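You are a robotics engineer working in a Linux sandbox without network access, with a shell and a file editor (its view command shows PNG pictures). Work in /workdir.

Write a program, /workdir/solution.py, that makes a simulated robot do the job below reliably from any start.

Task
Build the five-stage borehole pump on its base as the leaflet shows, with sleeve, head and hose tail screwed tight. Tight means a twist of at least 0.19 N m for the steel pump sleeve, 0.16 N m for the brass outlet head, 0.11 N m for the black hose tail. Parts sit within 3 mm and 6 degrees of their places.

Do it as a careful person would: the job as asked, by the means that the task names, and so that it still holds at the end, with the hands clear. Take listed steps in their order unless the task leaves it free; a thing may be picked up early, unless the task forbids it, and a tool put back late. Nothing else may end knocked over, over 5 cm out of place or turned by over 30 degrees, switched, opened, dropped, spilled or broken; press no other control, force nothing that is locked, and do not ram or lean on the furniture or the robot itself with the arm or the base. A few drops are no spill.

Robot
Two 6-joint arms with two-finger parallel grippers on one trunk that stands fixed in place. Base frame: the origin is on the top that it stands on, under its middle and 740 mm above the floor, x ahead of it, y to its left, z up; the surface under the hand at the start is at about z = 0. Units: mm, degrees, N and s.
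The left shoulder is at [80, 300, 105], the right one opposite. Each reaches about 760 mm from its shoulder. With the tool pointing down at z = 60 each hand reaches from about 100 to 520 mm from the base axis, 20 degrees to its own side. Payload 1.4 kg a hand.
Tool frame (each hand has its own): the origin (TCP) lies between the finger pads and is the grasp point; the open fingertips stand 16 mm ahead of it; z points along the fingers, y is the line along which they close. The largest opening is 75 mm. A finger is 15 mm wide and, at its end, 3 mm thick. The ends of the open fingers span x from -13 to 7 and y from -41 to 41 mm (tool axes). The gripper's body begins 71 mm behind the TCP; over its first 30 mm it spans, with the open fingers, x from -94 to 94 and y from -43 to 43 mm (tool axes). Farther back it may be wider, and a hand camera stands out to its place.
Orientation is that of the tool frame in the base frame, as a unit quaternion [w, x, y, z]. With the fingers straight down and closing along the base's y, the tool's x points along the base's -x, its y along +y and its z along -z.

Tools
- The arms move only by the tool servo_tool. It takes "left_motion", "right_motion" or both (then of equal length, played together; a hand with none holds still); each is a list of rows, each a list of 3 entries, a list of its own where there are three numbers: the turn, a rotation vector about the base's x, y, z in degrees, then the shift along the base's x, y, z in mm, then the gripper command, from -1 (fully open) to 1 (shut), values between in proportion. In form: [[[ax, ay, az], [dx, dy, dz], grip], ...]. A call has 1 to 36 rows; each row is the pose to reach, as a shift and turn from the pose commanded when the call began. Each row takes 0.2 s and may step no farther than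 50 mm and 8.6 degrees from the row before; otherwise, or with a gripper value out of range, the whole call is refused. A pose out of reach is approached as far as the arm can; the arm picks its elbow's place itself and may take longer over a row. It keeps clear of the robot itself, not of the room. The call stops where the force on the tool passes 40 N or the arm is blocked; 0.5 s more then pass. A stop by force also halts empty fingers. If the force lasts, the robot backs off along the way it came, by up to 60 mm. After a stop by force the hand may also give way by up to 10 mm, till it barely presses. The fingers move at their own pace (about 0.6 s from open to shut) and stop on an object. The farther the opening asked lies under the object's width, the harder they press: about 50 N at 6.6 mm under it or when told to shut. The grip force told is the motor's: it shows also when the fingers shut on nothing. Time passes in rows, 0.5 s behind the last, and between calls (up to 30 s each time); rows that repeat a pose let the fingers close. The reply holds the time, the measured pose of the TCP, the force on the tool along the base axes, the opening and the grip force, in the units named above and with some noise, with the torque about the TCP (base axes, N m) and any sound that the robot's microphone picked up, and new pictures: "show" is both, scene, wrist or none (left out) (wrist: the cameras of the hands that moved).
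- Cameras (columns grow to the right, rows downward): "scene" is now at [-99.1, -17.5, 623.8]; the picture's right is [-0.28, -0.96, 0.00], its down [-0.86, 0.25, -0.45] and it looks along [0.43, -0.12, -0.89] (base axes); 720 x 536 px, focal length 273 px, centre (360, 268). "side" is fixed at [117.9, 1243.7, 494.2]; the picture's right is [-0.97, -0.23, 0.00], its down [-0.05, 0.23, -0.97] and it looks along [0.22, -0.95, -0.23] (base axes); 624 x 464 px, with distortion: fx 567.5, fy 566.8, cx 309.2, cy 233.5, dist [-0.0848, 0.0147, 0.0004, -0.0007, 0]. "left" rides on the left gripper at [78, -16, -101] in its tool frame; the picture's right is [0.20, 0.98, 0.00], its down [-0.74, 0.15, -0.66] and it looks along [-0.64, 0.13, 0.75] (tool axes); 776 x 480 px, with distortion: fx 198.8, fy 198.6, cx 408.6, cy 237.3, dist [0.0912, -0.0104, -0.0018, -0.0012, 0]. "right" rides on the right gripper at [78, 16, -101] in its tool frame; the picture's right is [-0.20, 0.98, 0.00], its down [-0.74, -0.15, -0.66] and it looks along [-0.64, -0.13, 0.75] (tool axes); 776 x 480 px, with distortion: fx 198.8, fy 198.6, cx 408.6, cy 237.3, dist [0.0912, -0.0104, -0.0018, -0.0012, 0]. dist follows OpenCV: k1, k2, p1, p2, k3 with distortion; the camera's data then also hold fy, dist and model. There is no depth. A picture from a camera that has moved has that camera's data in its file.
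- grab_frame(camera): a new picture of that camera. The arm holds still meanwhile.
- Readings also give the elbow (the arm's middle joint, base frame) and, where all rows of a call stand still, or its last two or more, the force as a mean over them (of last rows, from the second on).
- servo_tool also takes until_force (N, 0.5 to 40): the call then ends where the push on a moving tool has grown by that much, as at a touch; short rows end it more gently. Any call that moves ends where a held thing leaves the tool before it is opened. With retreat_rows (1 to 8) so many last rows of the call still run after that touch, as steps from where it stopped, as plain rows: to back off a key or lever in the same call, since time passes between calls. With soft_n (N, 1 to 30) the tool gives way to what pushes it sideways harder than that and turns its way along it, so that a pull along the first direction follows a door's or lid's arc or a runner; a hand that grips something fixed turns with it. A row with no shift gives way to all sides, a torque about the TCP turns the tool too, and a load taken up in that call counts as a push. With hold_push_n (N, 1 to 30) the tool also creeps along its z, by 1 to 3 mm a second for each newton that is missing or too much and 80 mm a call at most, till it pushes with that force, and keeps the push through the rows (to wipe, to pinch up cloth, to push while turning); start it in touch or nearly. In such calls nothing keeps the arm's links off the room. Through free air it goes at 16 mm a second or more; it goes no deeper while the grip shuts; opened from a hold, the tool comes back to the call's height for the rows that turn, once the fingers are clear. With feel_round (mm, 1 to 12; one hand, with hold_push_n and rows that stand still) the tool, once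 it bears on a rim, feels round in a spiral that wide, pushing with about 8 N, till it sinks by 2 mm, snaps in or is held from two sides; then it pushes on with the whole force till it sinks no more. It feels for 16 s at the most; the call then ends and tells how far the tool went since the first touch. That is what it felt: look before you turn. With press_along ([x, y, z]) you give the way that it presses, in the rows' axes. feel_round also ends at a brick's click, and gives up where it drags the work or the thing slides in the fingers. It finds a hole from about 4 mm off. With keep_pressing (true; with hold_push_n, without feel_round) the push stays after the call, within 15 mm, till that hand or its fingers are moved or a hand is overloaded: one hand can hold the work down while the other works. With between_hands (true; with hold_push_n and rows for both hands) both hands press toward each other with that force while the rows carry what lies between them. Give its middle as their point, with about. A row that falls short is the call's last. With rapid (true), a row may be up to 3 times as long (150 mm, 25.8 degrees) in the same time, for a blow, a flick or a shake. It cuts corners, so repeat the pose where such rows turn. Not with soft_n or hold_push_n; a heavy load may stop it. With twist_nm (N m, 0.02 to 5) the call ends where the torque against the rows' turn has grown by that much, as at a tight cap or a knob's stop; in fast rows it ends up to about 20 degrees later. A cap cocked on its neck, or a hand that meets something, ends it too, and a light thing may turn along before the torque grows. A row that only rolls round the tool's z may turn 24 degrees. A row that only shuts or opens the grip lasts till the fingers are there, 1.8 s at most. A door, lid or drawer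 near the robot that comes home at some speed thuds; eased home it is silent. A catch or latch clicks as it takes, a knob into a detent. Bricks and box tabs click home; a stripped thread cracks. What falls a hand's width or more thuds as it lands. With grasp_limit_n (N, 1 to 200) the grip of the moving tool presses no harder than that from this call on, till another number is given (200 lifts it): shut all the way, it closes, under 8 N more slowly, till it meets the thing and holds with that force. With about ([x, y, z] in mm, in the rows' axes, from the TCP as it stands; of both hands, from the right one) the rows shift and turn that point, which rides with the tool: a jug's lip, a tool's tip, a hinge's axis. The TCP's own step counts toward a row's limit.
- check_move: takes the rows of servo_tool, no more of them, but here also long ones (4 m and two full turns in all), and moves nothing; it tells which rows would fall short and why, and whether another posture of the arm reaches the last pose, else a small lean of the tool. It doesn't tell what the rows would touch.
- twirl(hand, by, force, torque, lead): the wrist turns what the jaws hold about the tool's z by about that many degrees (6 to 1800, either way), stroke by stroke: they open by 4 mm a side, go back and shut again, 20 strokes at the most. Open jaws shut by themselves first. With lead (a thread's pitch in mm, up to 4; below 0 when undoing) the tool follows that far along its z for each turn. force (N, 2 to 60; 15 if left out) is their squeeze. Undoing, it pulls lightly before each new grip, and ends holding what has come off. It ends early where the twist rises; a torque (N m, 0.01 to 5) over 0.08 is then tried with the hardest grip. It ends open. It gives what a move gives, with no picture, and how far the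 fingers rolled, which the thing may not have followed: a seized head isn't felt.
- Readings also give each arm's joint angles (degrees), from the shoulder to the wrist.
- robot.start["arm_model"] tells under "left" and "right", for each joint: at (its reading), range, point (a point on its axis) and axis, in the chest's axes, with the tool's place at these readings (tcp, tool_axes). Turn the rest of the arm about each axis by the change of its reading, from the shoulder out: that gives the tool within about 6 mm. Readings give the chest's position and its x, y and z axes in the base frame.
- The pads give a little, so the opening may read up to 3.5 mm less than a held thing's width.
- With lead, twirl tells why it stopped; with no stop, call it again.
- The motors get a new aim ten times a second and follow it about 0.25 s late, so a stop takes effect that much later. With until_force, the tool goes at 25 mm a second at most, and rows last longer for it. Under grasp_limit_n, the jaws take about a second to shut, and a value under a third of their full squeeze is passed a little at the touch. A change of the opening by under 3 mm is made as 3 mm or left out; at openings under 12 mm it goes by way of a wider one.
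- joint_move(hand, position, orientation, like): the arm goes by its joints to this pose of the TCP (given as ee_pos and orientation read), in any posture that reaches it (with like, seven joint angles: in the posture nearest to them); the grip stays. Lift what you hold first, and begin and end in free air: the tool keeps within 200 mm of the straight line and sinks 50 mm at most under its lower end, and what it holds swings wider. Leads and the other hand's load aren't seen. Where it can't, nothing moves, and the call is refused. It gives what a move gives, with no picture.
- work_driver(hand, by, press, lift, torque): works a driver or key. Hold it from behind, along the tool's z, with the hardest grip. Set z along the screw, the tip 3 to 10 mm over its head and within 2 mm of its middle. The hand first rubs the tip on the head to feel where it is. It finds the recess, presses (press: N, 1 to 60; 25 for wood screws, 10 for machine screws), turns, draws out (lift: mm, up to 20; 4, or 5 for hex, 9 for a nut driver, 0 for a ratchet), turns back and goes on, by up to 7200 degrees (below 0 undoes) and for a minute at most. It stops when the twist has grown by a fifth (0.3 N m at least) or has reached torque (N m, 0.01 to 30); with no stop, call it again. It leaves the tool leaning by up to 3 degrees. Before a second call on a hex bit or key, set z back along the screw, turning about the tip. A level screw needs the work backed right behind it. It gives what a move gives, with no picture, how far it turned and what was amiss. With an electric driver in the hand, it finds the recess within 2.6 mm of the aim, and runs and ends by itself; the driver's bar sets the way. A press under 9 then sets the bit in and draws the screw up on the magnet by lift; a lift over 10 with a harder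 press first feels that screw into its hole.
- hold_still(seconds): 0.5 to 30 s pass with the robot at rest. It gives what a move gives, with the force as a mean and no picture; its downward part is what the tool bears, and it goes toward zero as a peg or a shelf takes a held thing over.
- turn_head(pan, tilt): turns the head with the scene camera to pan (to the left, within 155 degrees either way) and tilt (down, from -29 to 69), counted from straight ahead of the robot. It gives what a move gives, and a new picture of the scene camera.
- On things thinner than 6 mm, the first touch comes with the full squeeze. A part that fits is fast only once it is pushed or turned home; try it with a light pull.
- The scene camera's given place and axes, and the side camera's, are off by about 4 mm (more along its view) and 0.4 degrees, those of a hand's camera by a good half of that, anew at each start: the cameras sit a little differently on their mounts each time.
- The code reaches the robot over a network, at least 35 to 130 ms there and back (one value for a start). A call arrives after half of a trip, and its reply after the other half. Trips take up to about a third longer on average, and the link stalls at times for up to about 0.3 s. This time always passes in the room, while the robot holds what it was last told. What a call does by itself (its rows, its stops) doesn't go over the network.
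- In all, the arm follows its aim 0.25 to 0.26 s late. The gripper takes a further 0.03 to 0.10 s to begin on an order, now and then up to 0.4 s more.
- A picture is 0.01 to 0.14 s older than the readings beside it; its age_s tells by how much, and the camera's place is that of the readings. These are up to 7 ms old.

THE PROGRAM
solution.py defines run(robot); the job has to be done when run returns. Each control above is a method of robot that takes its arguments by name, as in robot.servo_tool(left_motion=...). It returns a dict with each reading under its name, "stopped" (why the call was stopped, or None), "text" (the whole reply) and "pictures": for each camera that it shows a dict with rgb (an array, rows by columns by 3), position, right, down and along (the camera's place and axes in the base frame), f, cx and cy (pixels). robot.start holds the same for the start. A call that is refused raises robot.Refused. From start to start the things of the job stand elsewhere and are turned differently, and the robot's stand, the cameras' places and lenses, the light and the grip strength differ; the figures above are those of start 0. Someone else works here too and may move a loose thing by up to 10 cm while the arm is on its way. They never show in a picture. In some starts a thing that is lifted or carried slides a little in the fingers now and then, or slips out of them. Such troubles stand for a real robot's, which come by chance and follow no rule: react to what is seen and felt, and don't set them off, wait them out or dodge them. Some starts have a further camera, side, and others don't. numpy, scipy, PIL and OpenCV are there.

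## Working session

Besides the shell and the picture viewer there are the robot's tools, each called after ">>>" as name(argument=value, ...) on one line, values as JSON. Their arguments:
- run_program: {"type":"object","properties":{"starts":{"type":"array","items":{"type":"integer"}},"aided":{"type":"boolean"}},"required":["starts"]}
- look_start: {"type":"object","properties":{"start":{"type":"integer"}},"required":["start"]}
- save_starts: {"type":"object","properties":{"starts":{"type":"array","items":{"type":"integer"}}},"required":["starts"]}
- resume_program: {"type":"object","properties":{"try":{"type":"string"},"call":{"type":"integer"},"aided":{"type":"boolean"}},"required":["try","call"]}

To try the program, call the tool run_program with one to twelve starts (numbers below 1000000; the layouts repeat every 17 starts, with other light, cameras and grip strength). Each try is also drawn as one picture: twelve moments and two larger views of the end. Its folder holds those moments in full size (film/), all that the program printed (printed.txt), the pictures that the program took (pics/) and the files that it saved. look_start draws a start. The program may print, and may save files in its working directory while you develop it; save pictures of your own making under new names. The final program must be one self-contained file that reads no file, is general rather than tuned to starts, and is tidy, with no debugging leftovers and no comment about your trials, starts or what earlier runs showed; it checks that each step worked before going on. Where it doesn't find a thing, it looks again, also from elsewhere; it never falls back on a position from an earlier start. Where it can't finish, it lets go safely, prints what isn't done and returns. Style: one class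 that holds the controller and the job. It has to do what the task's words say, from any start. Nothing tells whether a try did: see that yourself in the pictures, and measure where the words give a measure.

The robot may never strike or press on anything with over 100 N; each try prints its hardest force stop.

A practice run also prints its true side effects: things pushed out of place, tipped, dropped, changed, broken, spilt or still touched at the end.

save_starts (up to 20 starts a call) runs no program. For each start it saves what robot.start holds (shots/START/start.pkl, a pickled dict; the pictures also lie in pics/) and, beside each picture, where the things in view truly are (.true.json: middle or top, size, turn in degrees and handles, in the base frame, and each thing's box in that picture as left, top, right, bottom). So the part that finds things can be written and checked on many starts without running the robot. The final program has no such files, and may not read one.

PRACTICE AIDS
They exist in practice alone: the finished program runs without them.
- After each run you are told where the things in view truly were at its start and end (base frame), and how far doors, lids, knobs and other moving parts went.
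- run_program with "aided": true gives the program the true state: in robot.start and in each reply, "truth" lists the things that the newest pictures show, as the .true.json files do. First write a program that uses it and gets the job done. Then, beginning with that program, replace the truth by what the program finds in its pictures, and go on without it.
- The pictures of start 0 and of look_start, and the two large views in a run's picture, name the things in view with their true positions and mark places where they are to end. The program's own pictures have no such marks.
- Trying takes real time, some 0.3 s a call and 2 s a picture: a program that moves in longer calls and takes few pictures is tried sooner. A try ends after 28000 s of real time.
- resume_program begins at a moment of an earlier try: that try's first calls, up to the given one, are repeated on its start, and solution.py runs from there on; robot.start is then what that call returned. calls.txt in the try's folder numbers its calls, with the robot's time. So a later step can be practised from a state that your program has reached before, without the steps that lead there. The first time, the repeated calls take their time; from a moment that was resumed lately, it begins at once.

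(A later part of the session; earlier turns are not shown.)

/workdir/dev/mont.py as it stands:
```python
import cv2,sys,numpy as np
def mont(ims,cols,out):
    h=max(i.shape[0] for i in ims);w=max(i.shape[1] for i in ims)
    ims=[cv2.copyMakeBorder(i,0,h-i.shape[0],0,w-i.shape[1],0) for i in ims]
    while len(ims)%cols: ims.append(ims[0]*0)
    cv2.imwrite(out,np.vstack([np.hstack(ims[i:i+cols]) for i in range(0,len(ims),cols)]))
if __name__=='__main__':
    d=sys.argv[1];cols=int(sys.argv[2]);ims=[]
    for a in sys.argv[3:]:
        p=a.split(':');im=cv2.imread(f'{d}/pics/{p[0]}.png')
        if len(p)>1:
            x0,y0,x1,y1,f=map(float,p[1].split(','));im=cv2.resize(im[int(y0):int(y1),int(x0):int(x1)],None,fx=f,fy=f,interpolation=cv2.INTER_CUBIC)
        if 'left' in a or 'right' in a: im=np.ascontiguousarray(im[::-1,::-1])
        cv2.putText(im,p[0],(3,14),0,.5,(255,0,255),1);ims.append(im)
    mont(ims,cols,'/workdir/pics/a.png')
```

```bash
cd /workdir; cat dev/src/b_vision.py
```

```text
# ---------------------------------------------------------------- pictures


def make_view(picture, frame=None):
    if frame is None:
        axes = np.array([picture["right"], picture["down"], picture["along"]], float).T
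        frame = pose(picture["position"], Rotation.from_matrix(axes).as_matrix())
    rgb = np.asarray(picture["rgb"], np.float32)
    dist = picture.get("dist")
    return SimpleNamespace(rgb=rgb, frame=frame, hidden=np.zeros(rgb.shape[:2], np.uint8), tones=None, field=None,
                           focal=np.array([picture["f"], picture.get("fy") or picture["f"]]),
                           centre=np.array([picture["cx"], picture["cy"]]),
                           dist=np.zeros(5) if dist is None else np.array(dist, float))


def project(view, points):
    local = (np.asarray(points, float) - view.frame[:3, 3]) @ view.frame[:3, :3]
    depth = np.maximum(local[..., 2], 1.0)
    x, y = local[..., 0] / depth, local[..., 1] / depth
    k1, k2, p1, p2, k3 = view.dist
    r2 = np.minimum(x * x + y * y, 6.0)
    gain = 1 + r2 * (k1 + r2 * (k2 + r2 * k3)) + np.clip(2 * (p1 * y + p2 * x), -0.05, 0.05)
    return np.stack([x * gain + p2 * r2, y * gain + p1 * r2], -1) * view.focal + view.centre


def rays(view, pixels):
    matrix = np.array([[view.focal[0], 0, view.centre[0]], [0, view.focal[1], view.centre[1]], [0, 0, 1]])
    flat = cv2.undistortPointsIter(np.asarray(pixels, float).reshape(-1, 1, 2), matrix, view.dist, None, None,
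                                   (cv2.TERM_CRITERIA_COUNT, 20, 0))[:, 0]
    return (np.c_[flat, np.ones(len(flat))] @ view.frame[:3, :3].T).reshape(np.shape(pixels)[:-1] + (3,))


def on_level(view, pixels, level):
    ray = rays(view, pixels)
    return view.frame[:3, 3] + ray * (level - view.frame[2, 3]) / np.minimum(ray[..., 2:], -1e-3)


def sample(image, pixels):
    flat = np.asarray(pixels, np.float32).reshape(len(pixels), -1, 2)
    values = cv2.remap(image, flat, None, cv2.INTER_CUBIC, borderMode=cv2.BORDER_REPLICATE)
    return values.reshape(np.shape(pixels)[:-1] + image.shape[2:])


def cut(image, corner, size):
    """A window of the image, black where it overhangs."""
    shift = np.array([[1.0, 0, -corner[0]], [0, 1, -corner[1]]])
    return cv2.warpAffine(image, shift, tuple(map(int, size)), flags=cv2.INTER_NEAREST)


def visible(view, pixels):
    rows, columns = view.hidden.shape
    cells = np.clip(np.round(pixels).astype(int), 0, [columns - 1, rows - 1])
    inside = (pixels > 4).all(-1) & (pixels < [columns - 5, rows - 5]).all(-1)
    return inside & (view.hidden[cells[..., 1], cells[..., 0]] == 0)


def paint(mask, view, points, margin=0, corner=(0, 0), value=1):
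    """Fills the picture of the points' convex hull, and margin pixels round it."""
    points = points[apply(inv(view.frame), points)[:, 2] > 5]
    if len(points) > 2:
        hull = cv2.convexHull(np.round(np.clip(project(view, points) - corner, -9999, 9999)).astype(np.int32))
        cv2.fillConvexPoly(mask, hull, value)
        if margin:
            cv2.polylines(mask, [hull], True, value, 2 * margin)


def paint_part(mask, view, kind, frame, margin=0, corner=(0, 0), value=1):
    rings = rims(kind, frame)
    for pair in zip(rings, rings[1:]):
        paint(mask, view, np.vstack(pair), margin, corner, value)


def tones(view):
    """Brightness, redness and yellowness of each pixel, as log ratios to the bench's wood."""
    if view.tones is None:
        log = np.log(view.rgb + 8)
        raw = np.dstack([log.mean(2), log[..., 0] - log[..., 1], log[..., 1] - log[..., 2]])
        pixels = project(view, np.mgrid[100:600:10, -560:500:10, 0:1].reshape(3, -1).T)
        pixels = pixels[visible(view, pixels)]
        seen = sample(raw, pixels) if len(pixels) > 50 else raw[::9, ::9].reshape(-1, 3)
        wood = np.array([4.8, 0.19, 0.2])
        for band in (0.09, 0.06, 0.04):
            like = (abs(seen - wood)[:, 1:] < band).all(1)
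            wood = np.median(seen[like], 0) if like.sum() > 10 else wood
        view.tones = raw - wood.astype(np.float32)
    return view.tones


def coloured(view, kind):
    low, high = np.array(COLOURS[kind][:2], np.float32)
    beyond = np.maximum(np.maximum(low - tones(view), tones(view) - high), 0) / np.float32([0.1, 0.02, 0.02])
    return np.exp(-(beyond ** 2).sum(2))


def direction_code(double):
    return np.stack([double.real, double.imag, (double ** 2).real, (double ** 2).imag], -1).astype(np.float32) / 2 ** 0.5


def edge_field(view):
    """The picture's thin edges, each with its direction coded in four channels."""
    if view.field is None:
        image = cv2.GaussianBlur(tones(view) * np.float32([1, 1.5, 1.5]), (0, 0), 0.6)
        dx, dy = (cv2.Scharr(image, -1, *order, scale=1 / 32) for order in ((1, 0), (0, 1)))
        double = (dx * dx - dy * dy).sum(2) + 2j * (dx * dy).sum(2)
        power = abs(double) + 1e-9
        rows, columns = np.indices(power.shape, np.float32)
        across = np.sqrt(double / power).astype(np.complex64)
        beside = np.maximum(*(cv2.remap(power, columns + side * across.real, rows + side * across.imag, cv2.INTER_LINEAR)
                              for side in (-1, 1)))
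        strength = power / (power + 0.035 ** 2) * np.minimum(power / (beside + 1e-9), 1) ** 2 * (view.hidden == 0)
        view.field = cv2.GaussianBlur(direction_code(double / power) * strength[..., None], (0, 0), 0.6)
    return view.field


# ---------------------------------------------------------------- fitting models to pictures


def in_picture(view, rows, frame):
    """Of the edge points that the view shows: places, pixels and normals."""
    points = apply(frame, rows[:, :3])
    pixels = project(view, points)
    along = unit(project(view, points + 0.05 * rows[:, 3:] @ frame[:3, :3].T) - pixels)
    shown = visible(view, pixels)
    return points[shown], pixels[shown], along[shown][:, ::-1] * [1, -1]


def nearest_edges(view, pixels, normals, reach):
    """How far along each normal the best colour edge lies, and how clear it is (0 to 1)."""
    offsets = np.arange(-np.ceil(reach) - 1, np.ceil(reach) + 1.1, 0.5)
    along = normals[:, ::-1] * [1, -1]
    spots = (pixels[:, None, None] + offsets[:, None, None] * normals[:, None, None]
             + np.array([-1, 0, 1])[:, None] * along[:, None, None])
    colours = sample(view.rgb, spots).mean(2)
    change = colours[:, 2:] - colours[:, :-2]
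    grey = change.mean(2, keepdims=True)
    slope = np.sqrt(grey[..., 0] ** 2 + 2 * ((change - grey) ** 2).sum(2))
    left, mid, right = slope[:, :-2], slope[:, 1:-1], slope[:, 2:]
    place = offsets[2:-2] + 0.25 * np.clip((right - left) / np.maximum(2 * mid - left - right, 1e-6), -1, 1)
    clear = mid ** 2 / (mid ** 2 + 8.0 ** 2) * ((mid >= left) & (mid > right))
    best = np.argmax(clear * mid ** 0.3 * np.exp(-(place / reach) ** 2), 1)
    index = np.arange(len(pixels))
    return place[index, best], clear[index, best]


def fit(view, model, frame, prior, slack, reaches=(2.5, 2, 1.5, 1.5)):
    """Moves a model's frame till its edges lie on the picture's. slack: its likely offset from prior, per axis."""
    stiff = np.diag(1 / np.array(slack, float) ** 2)
    for k, reach in enumerate(reaches):
        if k % 2 == 0:
            rows = edges(model, view, frame)
        points, pixels, normals = in_picture(view, rows, frame)
        if len(points) < 8:
            return SimpleNamespace(frame=prior, score=0.0, weight=stiff, loose=np.eye(6))
        gap, clear = nearest_edges(view, pixels, normals, reach)
        pull = ((project(view, points + 0.01 * np.eye(3)[:, None]) - pixels) * normals).sum(2).T / 0.01
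        slopes = np.c_[pull, np.radians(np.cross(points - frame[:3, 3], pull))]
        drift, step = offset(frame, prior), np.zeros(6)
        for width in (1.0, 0.7, 0.5, 0.5):
            trust = 2 * clear / (1 + ((gap - slopes @ step) / (width * reach)) ** 2) ** 2
            weight = slopes.T @ (trust[:, None] * slopes) + stiff
            step = np.linalg.solve(weight, slopes.T @ (trust * gap) - stiff @ drift)
        frame = nudged(frame, step)
    score = np.sum(clear * np.exp(-((gap - slopes @ step) / 0.8) ** 2)) / max(len(gap), 0.3 * len(rows))
    loose = np.linalg.cholesky(inv(slopes.T @ slopes / len(gap) + 2 * stiff))
    return SimpleNamespace(frame=frame, score=score, weight=weight, loose=loose)


def match_map(view, model, frame, reach):
    """How well the model's edges match for each shift in the picture, up to reach pixels."""
    rows = edges(model, view, frame)
    _, pixels, normals = in_picture(view, rows, frame)
    if len(pixels) < 8:
        return np.zeros((2 * reach + 1, 2 * reach + 1), np.float32)
    cells = np.round(pixels).astype(int)
    corner, size = cells.min(0), np.ptp(cells, axis=0) + 1
    stencil = np.zeros((size[1], size[0], 4), np.float32)
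    np.add.at(stencil, tuple((cells - corner).T[::-1]), direction_code((normals @ [1, 1j]) ** 2))
    window = cut(edge_field(view), corner - reach, size + 2 * reach)
    return cv2.matchTemplate(window, stencil, cv2.TM_CCORR) / max(len(pixels), 0.6 * len(rows))


def find(view, model, prior, slack, turns=(np.zeros(3),), tries=4):
    """Searches round the prior frame for a model and fits the best matches."""
    anchor = edges(model, view, prior)[:, :3].mean(0)
    eye, sight = view.frame[:3, 3], apply(prior, anchor) - view.frame[:3, 3]
    far, spread = norm(sight), 2.5 * max(slack[:3])
    reach = int(spread / far * view.focal[0] * 1.2) + 2
    depths = 0 if slack[2] < 1 else min(int(spread / far / 0.025), 5)
    trials = []
    for turn in turns:
        for depth in np.arange(-depths, depths + 1) * 0.025:
            trial = pose(sight * depth) @ nudged(prior, np.r_[0, 0, 0, turn])
            _, score, _, place = cv2.minMaxLoc(match_map(view, model, trial, reach))
            spot = apply(trial, anchor)
            ray = unit(rays(view, project(view, spot) + place - reach))
            length = (spot - eye)[2] / ray[2] if slack[2] < 1 else norm(spot - eye)
            trials.append((score, pose(eye + ray * length - spot) @ trial))
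    trials.sort(key=lambda trial: -trial[0])

    def merit(found):
        return found.score - 0.004 * np.sum((offset(found.frame, prior) / slack) ** 2)

    best = max((fit(view, model, frame, prior, slack) for _, frame in trials[:3] + [(0, prior)]), key=merit)
    chance = np.random.default_rng(0)
    for _ in range(tries):  # parallel edges can trap a fit, so start again a few pixels off
        start = nudged(best.frame, best.loose @ chance.normal(size=6) * chance.uniform(0.5, 1.3))
        best = max(best, fit(view, model, start, prior, slack, (4, 3, 2, 1.5, 1.5)), key=merit)
    return best


def find_base(view):
    """The pump's base in a scene picture, or None."""
    brass = cv2.blur(coloured(view, "head"), (7, 7)) > 0.5
    _, _, stats, centres = cv2.connectedComponentsWithStats(brass.astype(np.uint8))
    spots = [on_level(view, centre, 55) * [1, 1, 0] for centre in centres[1:][stats[1:, 4] > 40]]
    yaws = UP * np.arange(-20, 21, 5)[:, None]
    found = [find(view, shape(BARE_BASE), pose(spot), [12, 12, 0.1, 0.1, 0.1, 10], yaws)
             for spot in spots if 150 < spot[0] < 560 and abs(spot[1]) < 450]
    best = max(found, key=lambda result: result.score, default=None)
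    return best.frame if best and best.score > 0.4 else None


def bare_wood(view):
    """Where the picture shows the bench's top, without specks of like colour elsewhere."""
    wood = (cv2.blur(coloured(view, "wood"), (3, 3)) > 0.4) & (view.hidden == 0)
    _, labels, stats, _ = cv2.connectedComponentsWithStats(wood.astype(np.uint8))
    return wood & (stats[labels, 4] > 400)


def find_furniture(view):
    """A mask of the big things round the bench in a scene picture, and posts along their fronts."""
    size = int(0.135 * view.focal[0]) | 1
    other = ~bare_wood(view) & (view.hidden == 0)
    big = cv2.morphologyEx(other.astype(np.uint8), cv2.MORPH_OPEN, np.ones((size, size), np.uint8))
    rows, columns = np.nonzero((big[:-1] > big[1:]) & (np.arange(big.shape[1]) % 6 == 0))
    fronts = on_level(view, np.c_[columns, rows], 0) if len(rows) else np.zeros((0, 3))
    return big, [(x + 30, y, 25, 260) for x, y, _ in fronts if 250 < x < 850 and abs(y) < 750]


def colour_map(view, kind, colour, clutter, frame, reach):
    """The part's colour inside its outline less the clutter round it, for each shift."""
    pixels = np.clip(project(view, rims(kind, frame).reshape(-1, 3)), -100, 900)
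    corner, size = pixels.min(0).astype(int) - 8, np.ptp(pixels, axis=0).astype(int) + 18
    inside = np.zeros(size[::-1], np.uint8)
    paint_part(inside, view, kind, frame, corner=corner)
    rim = cv2.dilate(inside, np.ones((13, 13), np.uint8)) - cv2.dilate(inside, np.ones((5, 5), np.uint8))
    within, around = (cv2.matchTemplate(cut(image, corner - reach, size + 2 * reach),
                                        np.float32(mask / max(mask.sum(), 1)), cv2.TM_CCORR)
                      for image, mask in ((colour, inside), (clutter, rim)))
    return np.minimum(within / COLOURS[kind][2], 1) - 1.5 * np.maximum(around - 0.25, 0)


def spot_parts(view, kind, lies, region, clutter):
    """Likely parts of this kind on the bench, within a region of the picture."""
    colour = coloured(view, kind) * (view.hidden == 0) * (1 - 0.7 * coloured(view, "wood"))
    size = int(1.2 * radius(kind) * view.focal[0] / view.frame[2, 3]) | 1
    share = cv2.blur(colour, (size, size)) * region * (cv2.blur(clutter, (4 * size + 1,) * 2) < 0.75)
    found = []
    for _ in range(20):
        _, most, _, pixel = cv2.minMaxLoc(share)
        if most < 0.33 * COLOURS[kind][2]:
            break
        cv2.circle(share, pixel, size + 1, 0, -1)
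        reach, trials = int(size * max(1, height(kind) / radius(kind) / 2)) + 2, []
        for lie in lies:
            level = middle(kind, resting(kind, (0, 0), lie))[2]
            frame = resting(kind, on_level(view, pixel, level), lie)
            scores = colour_map(view, kind, colour, clutter, frame, reach)
            scores += 1.5 * match_map(view, lone(kind), frame, reach)
            _, score, _, place = cv2.minMaxLoc(scores)
            frame = resting(kind, on_level(view, np.add(pixel, place) - reach, level), lie)
            trials.append(SimpleNamespace(kind=kind, frame=frame, lie=lie, score=score))
        found.append(max(trials, key=lambda trial: trial.score))
        paint_part(share, view, kind, found[-1].frame, value=0)
    return found
```

```bash
cd /workdir; sed -n 1,290p dev/src/d_job.py
```

```text
# ---------------------------------------------------------------- the job

# How each part is held: the pads' height on it, its width there, and the tool's pitches, best first.
GRIPS = {
    "strainer": (26, 60, (44, 38, 50)),
    "impeller": (18, 16.5, (40, 34, 48)),
    "diffuser": (14, 54, (42, 36, 48)),
    "spider": (11, 54, (40, 34, 48)),
    "sleeve": (75, 60, (60, 70, 80, 90, 100)),
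    "head": (19, 60, (42, 36, 50)),
    "valve": (23, 12, (40, 34, 48)),
    "tail": (33, 23, (44, 36, 52)),
}
STAGE = 19.0
HEXAGON_TOP = 162.5
STEPS = ([("strainer", 31.0)]
         + [(kind, SHAFT_FOOT + STAGE * k) for k in range(5) for kind in ("impeller", "diffuser")]
         + [("spider", SHAFT_FOOT + 5 * STAGE), ("sleeve", 61.0), ("head", 180.0), ("valve", 208.0), ("tail", 208.0)])
SWING = {"impeller": 32, "sleeve": 30, "head": 30, "tail": 30}  # least turn each way that fitting a part needs
DETOURS = np.array([(0, 0, 0, 0, 0, 0), (0, -7, 0, 0, 0, 0), (0, -15, 0, 0, 0, 0), (0, -25, 20, 0, 0, 0),
                    (0, -28, 0, 0, 0, 0), (0, -45, 25, 0, 0, 0)], float)


def hold(kind, pitch):
    """The tool's frame in the frame of the part that it holds."""
    return pose(UP * GRIPS[kind][0] - leaning(pitch) @ PAD, leaning(pitch))


def squared(frame):
    """A held part's frame in the tool's, with its axis put midway between the pads and parallel to them."""
    axis = unit(frame[:3, 2] * [1, 0, 1])
    return pose(frame[:3, 3] * [1, 0, 1], np.c_[np.cross([0, 1, 0], axis), [0, 1, 0], axis])


def jaws(opening):
    return float(np.clip(1 - 2 * opening / FULL_OPENING, -1, 1))


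def approach_opening(kind):
    return min(GRIPS[kind][1] + 20, FULL_OPENING)


def footprint(part):
    """Upright posts that enclose a loose part."""
    kind = part.kind
    if part.lie in ("up", "down"):
        return [(*part.frame[:2, 3], radius(kind) + 2, height(kind))]
    spots = apply(part.frame, UP * np.linspace(0, height(kind), 2 + int(height(kind) / 30))[:, None])
    return [(*spot[:2], radius(kind) + 2, 2 * radius(kind)) for spot in spots]


class PumpBuilder:
    def __init__(self, robot):
        self.robot = robot
        self.arms = [make_arm(name, robot.start) for name in ("left", "right")]
        self.reply = robot.start
        self.base = None
        self.built = list(BARE_BASE)
        self.parts = []
        self.furniture = []

    # ------------------------------------------------------------ moving

    def call(self, tool, **arguments):
        self.reply = getattr(self.robot, tool)(**arguments)
        for arm in self.arms:
            read_arm(arm, self.reply)
        return self.reply

    def play(self, commands, **options):
        """Sends each arm its list of joint commands as tool rows. False if the robot stopped early."""
        count = max(len(rows) for _, rows in commands)
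        tracks = [np.array([arm.aim] + rows + rows[-1:] * (count - len(rows))) for arm, rows in commands]
        parts = np.ones(count, int)
        for (arm, _), track in zip(commands, tracks):
            tools = [chain(arm, joints)[0] for joints in track]
            steps = np.array([offset(last, first) for first, last in zip(tools, tools[1:])])
            need = np.maximum(norm(steps[:, :3], axis=1) / 45, norm(steps[:, 3:], axis=1) / 7.8)
            parts = np.maximum(parts, np.ceil(need).astype(int))
        tracks = [[first + (last - first) * k / n for first, last, n in zip(track, track[1:], parts) for k in range(1, n + 1)]
                  for track in tracks]
        for first in range(0, parts.sum(), 36):
            motions = {}
            for (arm, _), track in zip(commands, tracks):
                start, rows = chain(arm, arm.aim)[0], track[first:first + 36]
                steps = [offset(chain(arm, joints)[0], start) for joints in rows]
                motions[arm.name + "_motion"] = [[step[3:].tolist(), step[:3].tolist(), arm.grip] for step in steps]
                arm.aim = rows[-1]
            if self.call("servo_tool", **motions, **options)["stopped"]:
                for arm, _ in commands:
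                    arm.aim = command_for(arm, arm.joints, 0)
                return False
        return True

    def drive(self, paths, pace=32.0, push=None):
        """Moves arms through joint waypoints, leading each joint by its friction. pace: mm a row.

        push is the force (N) with which to bear down on something; None in free air.
        """
        commands, senses = [], []
        for arm, path in paths:
            rows, last, reached, sense = [], arm.joints, arm.joints, np.zeros(6)
            for goal in path:
                moves = abs(goal - reached) > 0.15
                sense = np.where(moves, np.sign(goal - reached), sense)
                reached = np.where(moves, goal, reached)
                step = offset(chain(arm, goal)[0], chain(arm, last)[0])
                count = int(max(norm(step[:3]), 5 * norm(step[3:]), 4 * abs(goal - last).max()) / pace) + 1
                shares = list(np.arange(1, count + 1) / count)
                if goal is path[-1] and pace > 12:
                    shares.insert(-1, 1 - 0.3 / count)
                rows += [command_for(arm, last + (goal - last) * share, sense, push or 0) for share in shares]
                last = goal
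            commands.append((arm, rows + rows[-1:]))
            senses.append(sense)
        done = self.play(commands)
        for (arm, path), sense in zip(paths, senses) if done and push is None else ():
            miss = path[-1] - arm.joints
            if abs(miss).max() > 4:
                arm.aim, done = command_for(arm, arm.joints, 0), False
            else:
                arm.aim = arm.aim - (0.7 * miss - 0.5 * np.clip(miss, -0.35, 0.35)) * (sense != 0)
        return done

    def straight(self, arm, targets):
        """Joint waypoints that take the tool along straight lines through the targets, or None."""
        path, last, joints = [], tool_at(arm), arm.joints
        for target in targets:
            step = offset(target, last)
            count = int(max(norm(step[:3]) / 25, norm(step[3:]) / 8)) + 1
            for k in range(1, count + 1):
                joints = joints_for(arm, nudged(last, step * k / count), joints, margin=1.5)
                if joints is None:
                    return None
                path.append(joints)
            last = target
        return path

    def glide(self, arm, *targets, pace=16.0, push=None):
        path = self.straight(arm, targets)
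        return path is not None and self.drive([(arm, path)], pace, push)

    def set_jaws(self, arm, opening, **options):
        """Eases the joints where they stand and moves the fingers."""
        arm.grip = jaws(opening)
        self.play([(arm, [command_for(arm, arm.joints, 0)] * (5 if options else 3))], **options)

    def posts(self, without=None):
        """Everything that stands on the bench, as upright posts."""
        posts = [(*(arm.points[0] + arm.shift)[:2], 62, 165) for arm in self.arms] + [(0, 0, 55, 700)] + self.furniture
        if self.base is not None:
            spot = self.base[:2, 3]
            posts += [(*spot, 78, 12), (*spot, 41, 32)] + [(*spot, radius(kind) + 1, z + height(kind)) for kind, z in self.built[1:]]
            posts.append((*spot, 33, SHAFT_FOOT))
        return np.array(posts + [post for part in self.parts if part is not without for post in footprint(part)])

    def other(self, arm):
        return self.arms[arm is self.arms[0]]

    def obstacles(self, arm, without=None):
        other = self.other(arm)
        return self.posts(without), cKDTree(arm_points(other, other.joints, FULL_OPENING))

    def room(self, arm, joints, obstacles, opening=None):
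        """The least gap round the arm at these joints."""
        points = arm_points(arm, joints, arm.opening if opening is None else opening)
        posts, other = obstacles
        return min(clearance(points, posts), points[:, 2].min() + 15, other.query(points, distance_upper_bound=90)[0].min() - 25)

    def route(self, arm, goal):
        """The shortest of a few ways to the goal that keeps clear of everything."""
        obstacles, start = self.obstacles(arm), arm.joints
        enough = min(22, self.room(arm, start, obstacles) - 1, self.room(arm, goal, obstacles) - 1)
        ways = [[start, start + out, goal + back, goal] for out in DETOURS for back in DETOURS]
        ways = [np.clip(way, arm.limits[:, 0] + 1, arm.limits[:, 1] - 1) for way in ways]
        best = (-np.inf, None)
        for way in sorted(ways, key=lambda way: norm(np.diff(way, axis=0), axis=1).sum()):
            least = np.inf
            for first, last in zip(way, way[1:]):
                for joints in np.linspace(first, last, int(abs(last - first).max() / 3) + 2)[1:]:
                    least = min(least, self.room(arm, joints, obstacles))
                    if least <= best[0]:
                        break
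            if least > best[0]:
                best = (least, [last for first, last in zip(way, way[1:]) if abs(last - first).max() > 0] or [goal])
            if least >= enough:
                break
        return best[1]

    def travel(self, arm, goal):
        return self.drive([(arm, self.route(arm, goal))])

    def park(self, *arms):
        for arm in arms or self.arms:
            if abs(arm.joints - PARKED).max() > 4:
                self.travel(arm, PARKED)

    # ------------------------------------------------------------ looking

    def look(self, arm=None):
        """A new picture of a hand's camera or the scene's, with the robot masked out."""
        name = arm.name if arm else "scene"
        picture = self.robot.grab_frame(camera=name)["pictures"][name]
        view = make_view(picture, tool_at(arm) @ arm.mount if arm else None)
        for other in self.arms:
            blocks = [apply(tool_at(other), filled(block)) for block in hand_blocks(other, other.opening)]
            for block in blocks[:-2] if other is arm else blocks + link_blocks(other):
                paint(view.hidden, view, block, 2)
        return view

    def find_fingers(self, arm):
        """Corrects the camera's mount by where it sees the fingers."""
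        view = self.look(arm)
        view.frame, view.hidden = arm.mount, 0 * view.hidden
        sides = [strokes(FINGER_EDGE * [1, side, 1] + [0, side * arm.opening / 2, 0], 1.2) for side in (-1, 1)]
        found = find(view, SimpleNamespace(fixed=np.vstack(sides)), np.eye(4), [2.5, 2.5, 2.5, 0.05, 0.05, 0.05])
        if found.score > 0.5:
            arm.mount = inv(found.frame) @ arm.mount

    def facing(self, arm):
        return bearing(self.base[:3, 3] - arm.points[0])

    def learn_arm(self, arm):
        """Looks at the base from several poses, to find how far the arm's joints are off their readings."""
        looks = [(150, 170, 30, 0), (80, 130, 42, -35), (80, 130, 42, 35), (200, 75, 30, 0), (70, 110, 55, 0),
                 (75, 195, 32, 0), (170, 200, 30, 25), (170, 200, 30, -25), (110, 200, 35, 0)]
        for back, level, pitch, swing in looks:
            if len(arm.sights) >= 6:
                break
            toward = self.facing(arm) + swing
            spot = self.base[:3, 3] - back * heading(toward) + UP * level
            options = [joints_for(arm, pose(spot, rot(UP * toward) @ leaning(pitch + more))) for more in (0, 8, 16)]
            enough = 20 if arm.sights else 45
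            options = [joints for joints in options if joints is not None and self.room(arm, joints, self.obstacles(arm)) > enough]
            if not options:
                continue
            self.travel(arm, options[0])
            view = self.look(arm)
            for part in self.parts:
                paint_part(view.hidden, view, part.kind, part.frame)
            anchor = self.base @ pose(UP * 50)
            model = shape([(kind, z - 50) for kind, z in BARE_BASE])
            if len(arm.sights) < 2:
                tilts = box([-5, 0, 5], [-5, 0, 5], [-5, 0, 5])
                found = find(view, model, anchor, [18, 18, 18, 5, 5, 5], tilts, 12)
            else:
                found = find(view, model, anchor, [6, 6, 6, 2, 2, 2], tries=8)
            if found.score > 0.42:
                spread = inv(found.weight) + np.diag([1, 1, 1, 0.3, 0.3, 0.3]) ** 2
                arm.sights.append((arm.joints, inv(view.frame) @ found.frame, anchor, np.linalg.cholesky(inv(spread)).T))
                calibrate(arm)
        self.park(arm)

    def survey(self, view=None):
        """Brings the map of loose parts up to date from a picture of the bench."""
        view = view or self.look()
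        for kind, z in self.built:
            paint_part(view.hidden, view, kind, self.base @ pose(UP * z), 1)
        paint(view.hidden, view, apply(self.base, box([-57, 57], [-57, 57], [0, 8])))
        paint(view.hidden, view, box([-60, 50], [-50, 50], [0, 50]))
        big, self.furniture = find_furniture(view)
        clutter = np.where(view.hidden, 0.3, ~bare_wood(view)).astype(np.float32)
        ground = on_level(view, np.mgrid[:view.rgb.shape[0]:4, :view.rgb.shape[1]:4].transpose(1, 2, 0)[..., ::-1], 10)
        near = np.min([norm(ground[..., :2] - arm.points[0][:2], axis=2) for arm in self.arms], 0) < 700
        near &= (ground[..., 0] > 20) & (abs(ground[..., 1]) < 660)
        region = cv2.resize(near.astype(np.uint8), None, fx=4, fy=4)[:big.shape[0], :big.shape[1]] * (1 - big)
        needed = [kind for kind, _ in STEPS[len(self.built) - 2:]]
        found = []
        for kind in sorted(set(needed)):
            lies = ["up", *range(0, 180, 10)] if kind == "sleeve" else ["up"]
            found += spot_parts(view, kind, lies, region, clutter)
        self.candidates = found
        parts = []
        for part in sorted(found, key=lambda part: -part.score - (part.kind == "sleeve")):
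            spot = middle(part.kind, part.frame)[None] * [1, 1, 0]
            apart = all(clearance(spot, np.array(footprint(other))) > 0.5 * radius(part.kind) for other in parts)
            if apart and part.score > 0.9 and sum(other.kind == part.kind for other in parts) < needed.count(part.kind):
                parts.append(part)
        self.parts = parts

    # ------------------------------------------------------------ picking

    def over_base(self, arm, level, swing=0.0):
        """The frame of a part on the pump's axis, turned to suit this arm."""
        return pose(self.base[:3, 3] + UP * level) @ spun(self.facing(arm) + swing)

    def top(self):
        return max(z + height(kind) for kind, z in self.built)

    def can_fit(self, arm, kind, pitch, seat):
```

```bash
cd /workdir; sed -n 290,560p dev/src/d_job.py
```

```text
    def can_fit(self, arm, kind, pitch, seat):
        swing = SWING.get(kind, 0)
        poses = [(self.top() + 22, 0), (seat, 0), (seat, -swing), (seat, swing)]
        if kind == "impeller":
            poses += [(self.top(), -swing), (self.top(), swing)]
        return all(joints_for(arm, self.over_base(arm, *where) @ hold(kind, pitch)) is not None for where in poses)

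    def grasps(self, part, choices):
        """Ways to take the part, each with its cost. choices: (arm, pitch, cost)."""
        posts, opening = self.posts(without=part), approach_opening(part.kind)
        rise = max(40, rims(part.kind, part.frame)[..., 2].max() - apply(part.frame, UP * GRIPS[part.kind][0])[2] + 32)
        ways = []
        for arm, pitch, cost in choices:
            hand, obstacles = hand_points(arm, opening), self.obstacles(arm, part)
            for flip in (np.eye(4), pose(UP * height("sleeve"), rot([180, 0, 0])))[:1 + (part.kind == "sleeve")]:
                for spin in range(0, 360, 10):
                    grip = flip @ spun(spin) @ hold(part.kind, pitch)
                    tool = part.frame @ grip
                    points = apply(tool, hand)
                    if points[:, 2].min() < 1 or points[hand[:, 2] < -30, 2].min() < 7 or clearance(points, posts) < 2:
                        continue
                    low = joints_for(arm, tool)
                    high = None if low is None else joints_for(arm, pose(UP * rise) @ tool, low)
                    if high is None:
                        continue
                    room = min(self.room(arm, joints, obstacles, opening) for joints in (low, high))
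                    lopsided = 0 if part.lie == "up" else 60 * abs(tool[2, 1])
                    strain = max(abs(low[3]) - 70, 0) + abs(low[4] - 90) / 6 + abs(low[5]) / 10 + max(50 - high[2], 0) / 3
                    strain += norm(tool[:2, 3] - arm.points[0][:2]) / 40
                    if room > 2:
                        ways.append(SimpleNamespace(arm=arm, part=part, pitch=pitch, grip=grip, high=high, rise=rise,
                                                    cost=cost + strain + lopsided + 3 * max(16 - room, 0)))
        return ways

    def locate(self, arm, part, slack):
        """Where the hand's camera sees the part, or None."""
        view = self.look(arm)
        upright = part.lie in ("up", "down")
        model = shape([(part.kind, -height(part.kind) / 2)])
        centre = pose(UP * height(part.kind) / 2)
        turns = UP * np.array([0] if upright or slack < 5 else [-8, -4, 0, 4, 8])[:, None]
        found = find(view, model, part.frame @ centre, [slack, slack, 2, 0.5, 0.5, 0.01 if upright else slack / 2], turns)
        return found.frame @ inv(centre) if found.score > 0.4 else None

    def settle(self, arm, grasp):
        """Brings the open hand the last few millimetres to where it is to grip."""
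        for _ in range(4):
            self.glide(arm, grasp, pace=4, push=0)
            miss = offset(tool_at(arm), grasp)
            if norm(miss[:2]) < 2.5 and abs(miss[2]) < 1.5:
                break

    def pick(self, way):
        """Takes the part and lifts it. False, with the hand empty and above the bench, if that fails."""
        arm, part = way.arm, way.part
        arm.grip = jaws(FULL_OPENING)
        self.travel(arm, way.high)
        for slack in (10, 4, 4):
            seen = self.locate(arm, part, slack)
            if seen is None:
                return False
            part.frame = seen
            above = pose(UP * way.rise) @ seen @ way.grip
            if norm(offset(above, tool_at(arm))[:2]) < 5:
                break
            self.glide(arm, above)
        grasp = part.frame @ way.grip
        arm.grip = jaws(approach_opening(part.kind))
        self.glide(arm, pose(UP * 18) @ grasp, pose(UP * 8) @ grasp)
        self.settle(arm, grasp)
        self.set_jaws(arm, 0)
        if abs(arm.opening - GRIPS[part.kind][1] + 1.5) > 4:
            self.set_jaws(arm, FULL_OPENING)
            self.glide(arm, above)
            return False
        self.parts = [other for other in self.parts if other is not part]
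        arm.held = SimpleNamespace(kind=part.kind, frame=squared(inv(tool_at(arm)) @ grasp @ inv(way.grip)))
        self.glide(arm, pose(UP * 15) @ grasp, pace=6, push=0)
        self.glide(arm, above)
        return True

    # ------------------------------------------------------------ fitting

    def part_at(self, arm):
        return tool_at(arm) @ arm.held.frame

    def tool_for(self, arm, level, swing=0.0, aside=(0, 0)):
        """The tool's frame that puts the held part upright on the pump's axis."""
        return pose((*aside, 0)) @ self.over_base(arm, level, swing) @ inv(arm.held.frame)

    def check_hold(self, arm, view, slack):
        """Corrects the part's place in the hand by the hand's own picture. True if it is seen there."""
        kind, frame = arm.held.kind, view.frame
        centre = pose(UP * GRIPS[kind][0])
        view.frame = arm.mount
        found = find(view, shape([(kind, -centre[2, 3])]), arm.held.frame @ centre,
                     [slack, 0.3, slack, 0.2, slack, 0.2], [(0, turn * slack, 0) for turn in (0, -2, 2)], 8)
        view.frame = frame
        if found.score > 0.33:
            arm.held.frame = squared(found.frame @ inv(centre))
        return found.score > 0.33

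    def watch_pose(self, watcher, arm, level):
        """Joints at which the other hand's camera sees the seat from the side, or None."""
        poses = [joints_for(arm, self.tool_for(arm, level + rise, swing)) for rise, swing in ((20, 0), (0, -34), (0, 34), (-60, 0))]
        worker = np.vstack([arm_points(arm, joints, FULL_OPENING) for joints in [arm.joints] + poses if joints is not None])
        obstacles = self.posts(), cKDTree(worker)
        side = np.sign(self.facing(watcher) - self.facing(arm))
        for far in (170, 210, 260, 330):
            for apart in (90, 75, 105, 60):
                for askew, pitch in ((32, 44), (-32, 44), (32, 56), (0, 44)):
                    sight = self.facing(arm) + side * apart
                    axes = rot(UP * (sight - side * askew)) @ leaning(pitch)
                    camera = self.base[:3, 3] + UP * (level + 0.2 * far) - far * heading(sight)
                    joints = joints_for(watcher, pose(camera - axes @ watcher.mount[:3, 3], axes))
                    if joints is not None and self.room(watcher, joints, obstacles) > 28:
                        return joints
        return None

    def mark(self, level):
        """A model of what shows of the pump below this height, with its origin there."""
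        shown = [(kind, z - level) for kind, z in self.built if z + height(kind) > level - 110 and kind != "valve"]
        if any(kind == "sleeve" for kind, _ in shown):
            shown = [(kind, z) for kind, z in shown if kind in ("sleeve", "head", "tail")]
        return shape(shown)

    def sight(self, arm, eyes, level):
        """Measures the held part against the pump at this height, and corrects the arm by that. True if all eyes saw it."""
        kind, gate = arm.held.kind, self.base @ pose(UP * level)
        weight, pull, seen = np.diag(1 / np.array([3, 3, 3, 1.5, 1.5, 0.01]) ** 2), np.zeros(6), 0
        for eye in eyes:
            view = self.look(eye)
            if eye is arm:
                self.check_hold(arm, view, 1.5)
                part = SimpleNamespace(frame=self.part_at(arm), score=1, weight=np.diag([25, 25, 4, 0.2, 0.2, 1]))
            else:
                part = find(view, lone(kind), self.part_at(arm), [2.5, 2.5, 2.5, 1.5, 1.5, 0.01], tries=8)
            paint_part(view.hidden, view, kind, part.frame, 2)
            view.field = None
            mark = find(view, self.mark(level), gate, [2.5, 2.5, 2.5, 0.4, 0.4, 0.01], tries=8)
            if part.score > 0.3 and mark.score > 0.3:
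                ray = np.r_[unit(gate[:3, 3] - view.frame[:3, 3]), 0, 0, 0]
                spread = inv(part.weight) + inv(mark.weight) + 25 * np.outer(ray, ray)
                spread += np.diag([0.15, 0.15, 0.3, 0.3, 0.3, 9]) ** 2
                weight += inv(spread)
                pull += inv(spread) @ offset(gate @ inv(mark.frame) @ part.frame, self.part_at(arm))
                seen += 1
        step = np.linalg.solve(weight, pull)
        arm.held.frame = squared(inv(tool_at(arm)) @ nudged(self.part_at(arm), np.r_[0, 0, 0, step[3:]]))
        arm.local = arm.local + step[:3]
        return seen == len(eyes)

    def level(self, arm):
        """The height of the held part's foot."""
        return self.part_at(arm)[2, 3]

    def swing(self, arm):
        """How far the held part is turned about the pump's axis from facing the arm."""
        return bearing(rot(-UP * self.facing(arm)) @ self.part_at(arm)[:3, 0])

    def bring(self, arm):
        """Takes the held part to above the pump, and the other hand to where it can watch. Returns the hands that see it."""
        watcher, top = self.other(arm), self.top()
        self.check_hold(arm, self.look(arm), 2.5)
        over = self.over_base(arm, top + 24)
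        options = (joints_for(arm, over @ pose(axes=rot([0, -lean, 0])) @ inv(arm.held.frame)) for lean in (0, 5, 10, 15))
        self.travel(arm, next(joints for joints in options if joints is not None))
        post = self.watch_pose(watcher, arm, top)
        if post is not None:
            self.travel(watcher, post)
        self.check_hold(arm, self.look(arm), 2.5)
        self.glide(arm, self.tool_for(arm, top + 12))
        eyes = [arm] if post is None else [arm, watcher]
        self.sight(arm, eyes, top)
        return eyes

    def enter(self, arm, eyes, rim, depth):
        """Pecks with the held part at a rim till its foot gets that far below it."""
        for attempt in range(12):
            aside = 0.3 * max(attempt - 2, 0) * heading(137 * attempt)[:2]
            for _ in range(3):
                self.glide(arm, self.tool_for(arm, rim + 5, aside=aside), pace=5, push=0)
                self.sight(arm, eyes, rim)
                if norm((self.part_at(arm) - self.base)[:2, 3] - aside) < 1.3:
                    break
            self.glide(arm, self.tool_for(arm, rim - depth - 8, aside=aside), pace=3, push=0)
            if self.level(arm) < rim - depth:
                return True
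        return False

    def key(self, arm):
        """Turns the impeller to and fro on the shaft's shoulder till it drops onto the hexagon."""
        for swing in (0, 11, 22, 33, 12, -6, -17, -28, -36, -14, 8, 28, 0):
            self.glide(arm, self.tool_for(arm, HEXAGON_TOP - 11, swing), pace=8, push=0)
            if self.level(arm) < HEXAGON_TOP - 5:
                return True
        return False

    def lower(self, arm, seat):
        """Guides the part down to its seat, or as far as the palm clears the shaft. True if it got there."""
        tool, swing, stalls = self.tool_for(arm, 0), self.swing(arm), 0
        palm = SHAFT_TOP - tool[2, 3] - min(62 / max(-tool[2, 2], 0.1), 86)
        goal, press = (seat, 5) if seat > palm else (palm, 0)
        while self.level(arm) > goal + 2.5 and stalls < 8:
            before = self.level(arm)
            aside = 4 * heading(137 * stalls)[:2] * (stalls > 0)
            self.glide(arm, self.tool_for(arm, max(goal - press, before - 28 + 14 * (stalls > 0)), swing, aside), pace=6, push=0)
            stalls = stalls + 1 if self.level(arm) > before - 3 else 0
        return stalls < 8

    def seated(self, eyes, kind, seat):
        """Where the cameras see the part against its seat, as a shift and a turn, or None if they don't."""
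        place = self.base @ pose(UP * seat)
        level = seat + height(kind)
        weight, pull = np.diag(1 / np.array([2, 2, 9, 5, 5, 0.01]) ** 2), np.zeros(6)
        for eye in eyes:
            view = self.look(eye)
            model = shape([(kind, 0)], [(name, z - seat) for name, z in self.built[-2:]])
            part = find(view, model, place, [3, 3, 4, 2, 2, 0.01], tries=8)
            paint_part(view.hidden, view, kind, part.frame, 1)
            view.field = None
            mark = find(view, self.mark(level), self.base @ pose(UP * level), [3, 3, 3, 0.5, 0.5, 0.01], tries=8)
            if part.score > 0.3 and mark.score > 0.3:
                ray = np.r_[unit(place[:3, 3] - view.frame[:3, 3]), 0, 0, 0]
                spread = inv(part.weight) + inv(mark.weight) + 25 * np.outer(ray, ray) + 0.1 * np.eye(6)
                weight += inv(spread)
                pull += inv(spread) @ offset(part.frame, mark.frame @ pose(-UP * height(kind)))
        return np.linalg.solve(weight, pull) if pull.any() else None

    def let_go(self, arm):
        kind = arm.held.kind
        arm.held = None
        self.set_jaws(arm, min(GRIPS[kind][1] + 24, FULL_OPENING))

    def back_off(self, arm):
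        """Draws the open hand away from the pump."""
        tool = tool_at(arm)
        back, across = -unit(tool[:3, 2] * [1, 1, 0]), tool[:3, 1]
        for rise, lean in ((14, 0), (10, 6), (6, 12), (6, 20)):
            first, last = np.r_[UP * 4 + back * 20, -across * lean / 4], np.r_[UP * rise + back * 70, -across * lean]
            if self.glide(arm, nudged(tool, first), nudged(tool, last)):
                break
        arm.local = np.zeros(3)

    def prepare(self):
        self.drive([(arm, [PARKED]) for arm in self.arms])
        for arm in self.arms:
            self.find_fingers(arm)
        self.call("turn_head", pan=0, tilt=54)
        view = self.look()
        self.base = find_base(view)
        self.survey(view)
        for arm in self.arms:
            self.learn_arm(arm)

    def plan(self, kind, seat):
        choices = [(arm, pitch, 6 * rank + norm(self.base[:2, 3] - arm.points[0][:2]) / 40) for arm in self.arms
                   for rank, pitch in enumerate(GRIPS[kind][2]) if self.can_fit(arm, kind, pitch, seat)]
        ways = [way for part in self.parts if part.kind == kind for way in self.grasps(part, choices)]
        return min(ways, key=lambda way: way.cost, default=None)


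def run(robot):
    PumpBuilder(robot).build()
```

```bash
cd /workdir; cat dev/trail.py dev/x6.py dev/show.py; cat runs/014_start0/out.txt | head -60
```

```text
# ======================= practice only =======================
import pickle,time,sys,traceback,copy
np.set_printoptions(precision=2,suppress=True,linewidth=220)
KIND={'strainer ring':'strainer','orange stage impeller':'impeller','grey diffuser':'diffuser','white bearing spider':'spider','red check valve':'valve','steel pump sleeve':'sleeve','brass outlet head':'head','black hose tail':'tail'}
LOG=dict(views=[],finds=[],calls=[],marks=[])
QUIET=[False]
_find=find
def find(view,model,prior,slack,turns=(np.zeros(3),),tries=4):
    r=_find(view,model,prior,slack,turns,tries)
    if hasattr(view,'no'):
        LOG['finds'].append(dict(view=view.no,frame=view.frame.copy(),hidden=cv2.imencode('.png',view.hidden)[1],model=model,prior=prior.copy(),slack=slack,turns=turns,tries=tries,res=r))
        if not QUIET[0]: print('   find',len(LOG['finds'])-1,'v',view.no,view.cam,'fingers' if model.fixed is not None else model.shown[-1][0],round(r.score,2),offset(r.frame,prior))
    return r
class Spy:
    def __init__(s,robot): s.r=robot;s.start=robot.start;s.n=0;s.truth=None;s.clock=0
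    def __getattr__(s,name):
        def f(**k):
            o=getattr(s.r,name)(**k);s.n+=1;s.last=o;s.clock=o.get('clock',s.clock)
            if o.get('truth') is not None and o.get('pictures'): s.truth=o['truth']
            LOG['calls'].append((name,k,{a:b for a,b in o.items() if a not in('pictures','text')}))
            if o.get('stopped'): print('   STOPPED',s.n,o['stopped'])
            for line in o.get('text','').splitlines():
                if 'sound' in line or 'heard' in line or 'microphone' in line: print('   SOUND',s.n,line)
            return o
        return f
class Dev(PumpBuilder):
    def look(s,arm=None):
        v=super().look(arm);v.no=len(LOG['views']);v.cam=arm.name if arm else 'scene'
        LOG['views'].append(dict(png=cv2.imencode('.png',v.rgb.astype(np.uint8))[1] if not getattr(s,'jpg',1) else cv2.imencode('.jpg',v.rgb.astype(np.uint8),[1,97,cv2.IMWRITE_JPEG_SAMPLING_FACTOR,cv2.IMWRITE_JPEG_SAMPLING_FACTOR_444])[1],cam=v.cam,call=s.robot.n,frame=v.frame.copy(),focal=v.focal,centre=v.centre,dist=v.dist,hidden=cv2.imencode('.png',v.hidden)[1],truth=s.robot.truth,built=list(s.built),base=s.base))
        return v
    def say(s,*a): print(f'[{s.robot.n} {s.robot.clock:.0f}s]',*a,flush=True)
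    def state(s,arm,t=''):
        p=s.part_at(arm) if arm.held else tool_at(arm)
        R=rot(-UP*s.facing(arm))
        s.say(t,arm.name[0],(R@(p[:3,3]-s.base[:3,3])).round(1),'tilt',np.degrees(R@p[:3,2])[:2].round(1) if arm.held else '','F',(R@arm.force).round(1),R@arm.moment,'o',arm.opening)
    def true(s,new=False):
        if new: s.look()
        T=[t for t in s.robot.truth or [] if norm(np.array(t['centre'][:2])-s.base[:2,3])<30]
        s.say('TRUE',[(KIND.get(t['name'],t['name'])[:4],t['centre'][:2],t['foot_top_z'],t['yaw'],t['tilt']) for t in sorted(T,key=lambda t:t['centre'][2])][-1:])
    def keep(s,tag,**more):
        pickle.dump(({k:v for k,v in s.__dict__.items() if k not in('robot','reply')},more),open(f'state_{tag}.pkl','wb'));s.say('kept',tag)
    def load(s,path):
        d,more=pickle.load(open(path,'rb'));s.__dict__.update(d);return more
def run(robot):
    sys.stdout=open('out.txt','w',buffering=1)
    d=Dev(Spy(robot));t=time.time();c=time.process_time()
    try: experiment(d) if 'experiment' in globals() else d.build()
    except Exception: print(traceback.format_exc())
    finally:
        pickle.dump(LOG,open('log.pkl','wb'));print('real',round(time.time()-t),'cpu',round(time.process_time()-c))

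def traced(name,after):
    f=getattr(PumpBuilder,name)
    def g(s,*a,**k):
        r=f(s,*a,**k);after(s,r,*a,**k);return r
    setattr(Dev,name,g)
traced('glide',lambda s,r,arm,*a,**k: (not r and s.say('GLIDE FAILED'), k.get('push') is not None and getattr(s,'verbose',0) and s.state(arm,'  glide')))
traced('sight',lambda s,r,arm,*a: s.say('  sight',r,(rot(-UP*s.facing(arm))@arm.local).round(1),'held',arm.held.frame[:3,3].round(1),np.degrees(np.arcsin(arm.held.frame[0,2])).round(1)))
def experiment(s):
    QUIET[0]=True;s.prepare();s.keep('prep')
    for n,(kind,seat) in enumerate(STEPS[:13]):
        for _ in range(3):
            s.verbose=0;s.park();s.survey()
            w=s.plan(kind,seat);a=w.arm;s.say('==',kind,a.name,w.pitch,round(w.cost),w.part.frame[:3,3].round())
            if s.pick(w): break
            s.say('pick failed');s.parts=[p for p in s.parts if p is not w.part]
        else: return
        if kind=='sleeve': s.verbose=1;s.state(a,'picked')
        eyes=s.bring(a);top=s.top();ok=True
        if kind=='strainer':
            s.glide(a,s.tool_for(a,SHAFT_FOOT+12),pace=10)
            ok=s.enter(a,eyes,SHAFT_FOOT,5)
        elif kind!='diffuser': ok=s.enter(a,eyes,top,5)
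        if kind=='impeller': ok=ok and s.key(a)
        ok=ok and s.lower(a,70 if kind=='sleeve' else seat);s.state(a,f'{ok} seat {seat}')
        if not ok or kind=='sleeve': s.true(1);s.keep('stop',arm=a.name);return
        s.let_go(a);s.back_off(a);s.say('seated',s.seated(eyes,kind,seat))
        s.built.append((kind,seat));s.true(0);s.keep(str(n))
"""show.py RUN COLS SIZE item...   item: fN (find N overlay), vN[:span[:z]] (view N round the pump), wN (whole view)"""
import sys,pickle,glob,numpy as np,cv2
from sol import *
from mont import mont
np.set_printoptions(precision=2,suppress=True,linewidth=200)
def load(run): return pickle.load(open(glob.glob(f'/workdir/runs/{run}*/log.pkl')[0] if not glob.glob(f'/workdir/runs/{run}/log.pkl') else f'/workdir/runs/{run}/log.pkl','rb'))
def view_of(L,n,f=None):
    d=L['views'][n];e=f or d
    return SimpleNamespace(rgb=cv2.imdecode(d['png'],1).astype(np.float32),frame=e['frame'].copy(),hidden=cv2.imdecode(e['hidden'],0),tones=None,field=None,focal=d['focal'],centre=d['centre'],dist=d['dist'])
def zoom(view,centre,span,size,pts=(),text='',mask=False):
    C=view.frame[:3,3];a=unit(np.array(centre)-C);r=unit(np.cross(a,UP));d=np.cross(a,r);D=norm(centre-C)
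    g=(np.arange(size)-size/2)*span/size;px=project(view,centre+g[None,:,None]*r+g[:,None,None]*d)
    im=np.clip(255*(np.clip(sample(view.rgb,px),0,255)/255)**.8,0,255).astype(np.uint8)[...,::-1].copy()
    if mask: im[cv2.Canny((sample(view.hidden.astype(np.float32),px)>.5).astype(np.uint8)*255,50,100)>0]=(255,200,0)
    for k,p in enumerate(pts):
        q=p-C;z=q@a
        for u,v in zip(q@r/z*D*size/span+size/2,q@d/z*D*size/span+size/2): cv2.circle(im,(int(u*16),int(v*16)),14,[(0,255,0),(255,0,255),(255,255,0)][k%3],-1,cv2.LINE_AA,4)
    cv2.putText(im,text,(3,14),0,.5,(0,255,255),1)
    return im
def draw(L,it,size):
    p=it[1:].split(':');n=int(p[0])
    if it[0]=='f':
        f=L['finds'][n];v=view_of(L,f['view'],f);F=f['res'].frame;P=in_picture(v,edges(f['model'],v,F),F)[0]
        A=apply(F,edges(f['model'],v,F)[:,:3]);c=(A.min(0)+A.max(0))/2
        return zoom(v,c,float(p[1]) if len(p)>1 else max(np.ptp(A,axis=0).max()*1.35,60),size,[P],f"{it} v{f['view']} {f['res'].score:.2f}",True)
    v=view_of(L,n);d=L['views'][n]
    if it[0]=='w':
        im=v.rgb[...,::-1].astype(np.uint8);im=im if d['cam']=='scene' else im[::-1,::-1]
        return cv2.resize(im,None,fx=size/480,fy=size/480)
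    top=max(z+height(k) for k,z in d['built'])
    return zoom(v,d['base'][:3,3]+UP*(float(p[2]) if len(p)>2 else top),float(p[1]) if len(p)>1 else 90,size,(),it+' '+d['cam'])
if __name__=='__main__':
    L=load(sys.argv[1]);mont([draw(L,it,int(sys.argv[3])) for it in sys.argv[4:]],int(sys.argv[2]),'/workdir/pics/a.png')
[5 5s] kept prep
[6 5s] == strainer left 44 26 [635. 364.   0.]
[23 38s]   sight True [ 1.7 -2.1  0.7] held [21.9  0.  27.7] -46.4
[26 44s]   sight True [ 0.8 -1.2  1.5] held [21.8  0.  27.9] -46.0
[28 46s]   sight True [-0.1  0.3  1.6] held [21.8  0.  27.9] -45.9
[30 48s]   sight True [-0.6  0.8  1.6] held [21.7  0.  28. ] -45.9
[34 54s] True seat 31.0 l [ 2.3 -0.8 56. ] tilt [-0.1 -0.1] F [-1.9  0.6 -1.6] [ 0.05 -0.05  0.02] o 58.7
[37 58s] seated [ 0.22 -0.04  0.57  0.66  0.2   0.  ]
[37 58s] TRUE [('stra', [370.0, -20.0], [32.0, 62.0], 143.0, 0)]
[37 58s] kept 0
[39 64s] == impeller left 40 19 [336. 189.   0.]
[51 89s]   sight True [ 1.2 -4.   1.1] held [12.6 -0.  23.6] -39.8
[53 91s]   sight True [ 1.4 -3.7  1.7] held [12.4  0.  24. ] -39.7
[55 93s]   sight True [ 1.1 -1.9  1.7] held [12.4 -0.  24.1] -39.8
[57 94s]   sight True [ 1.2 -1.7  1.8] held [12.4  0.  24.1] -39.7
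[62 105s] True seat 70.4 l [ 2.3 -0.8 72.8] tilt [-0.4  0.2] F [ 0.  -0.1  1.5] [0.02 0.02 0.02] o 15.8
[65 108s] seated [-0.29 -0.35  1.56 -1.16 -0.76 -0.  ]
[65 108s] TRUE [('impe', [370.0, -20.0], [72.0, 91.0], 148.0, 0)]
[65 108s] kept 1
[67 114s] == diffuser right 42 19 [ 354. -473.    0.]
[69 126s] pick failed
[71 132s] == diffuser right 42 19 [ 354. -473.    0.]
[73 144s] pick failed
[75 150s] == diffuser right 42 19 [ 354. -473.    0.]
[89 177s]   sight False [0. 0. 0.] held [10.3  0.  18.1] -42.0
[102 200s] False seat 70.4 r [-2.2  3.1 85.9] tilt [-1.5 -0.8] F [-4.2  1.5  9.4] [ 0.17  0.09 -0.01] o 52.9
[103 200s] TRUE [('diff', [373.0, -19.0], [80.0, 105.0], -112.0, 5)]
[103 200s] kept stop
real 212 cpu 58
```

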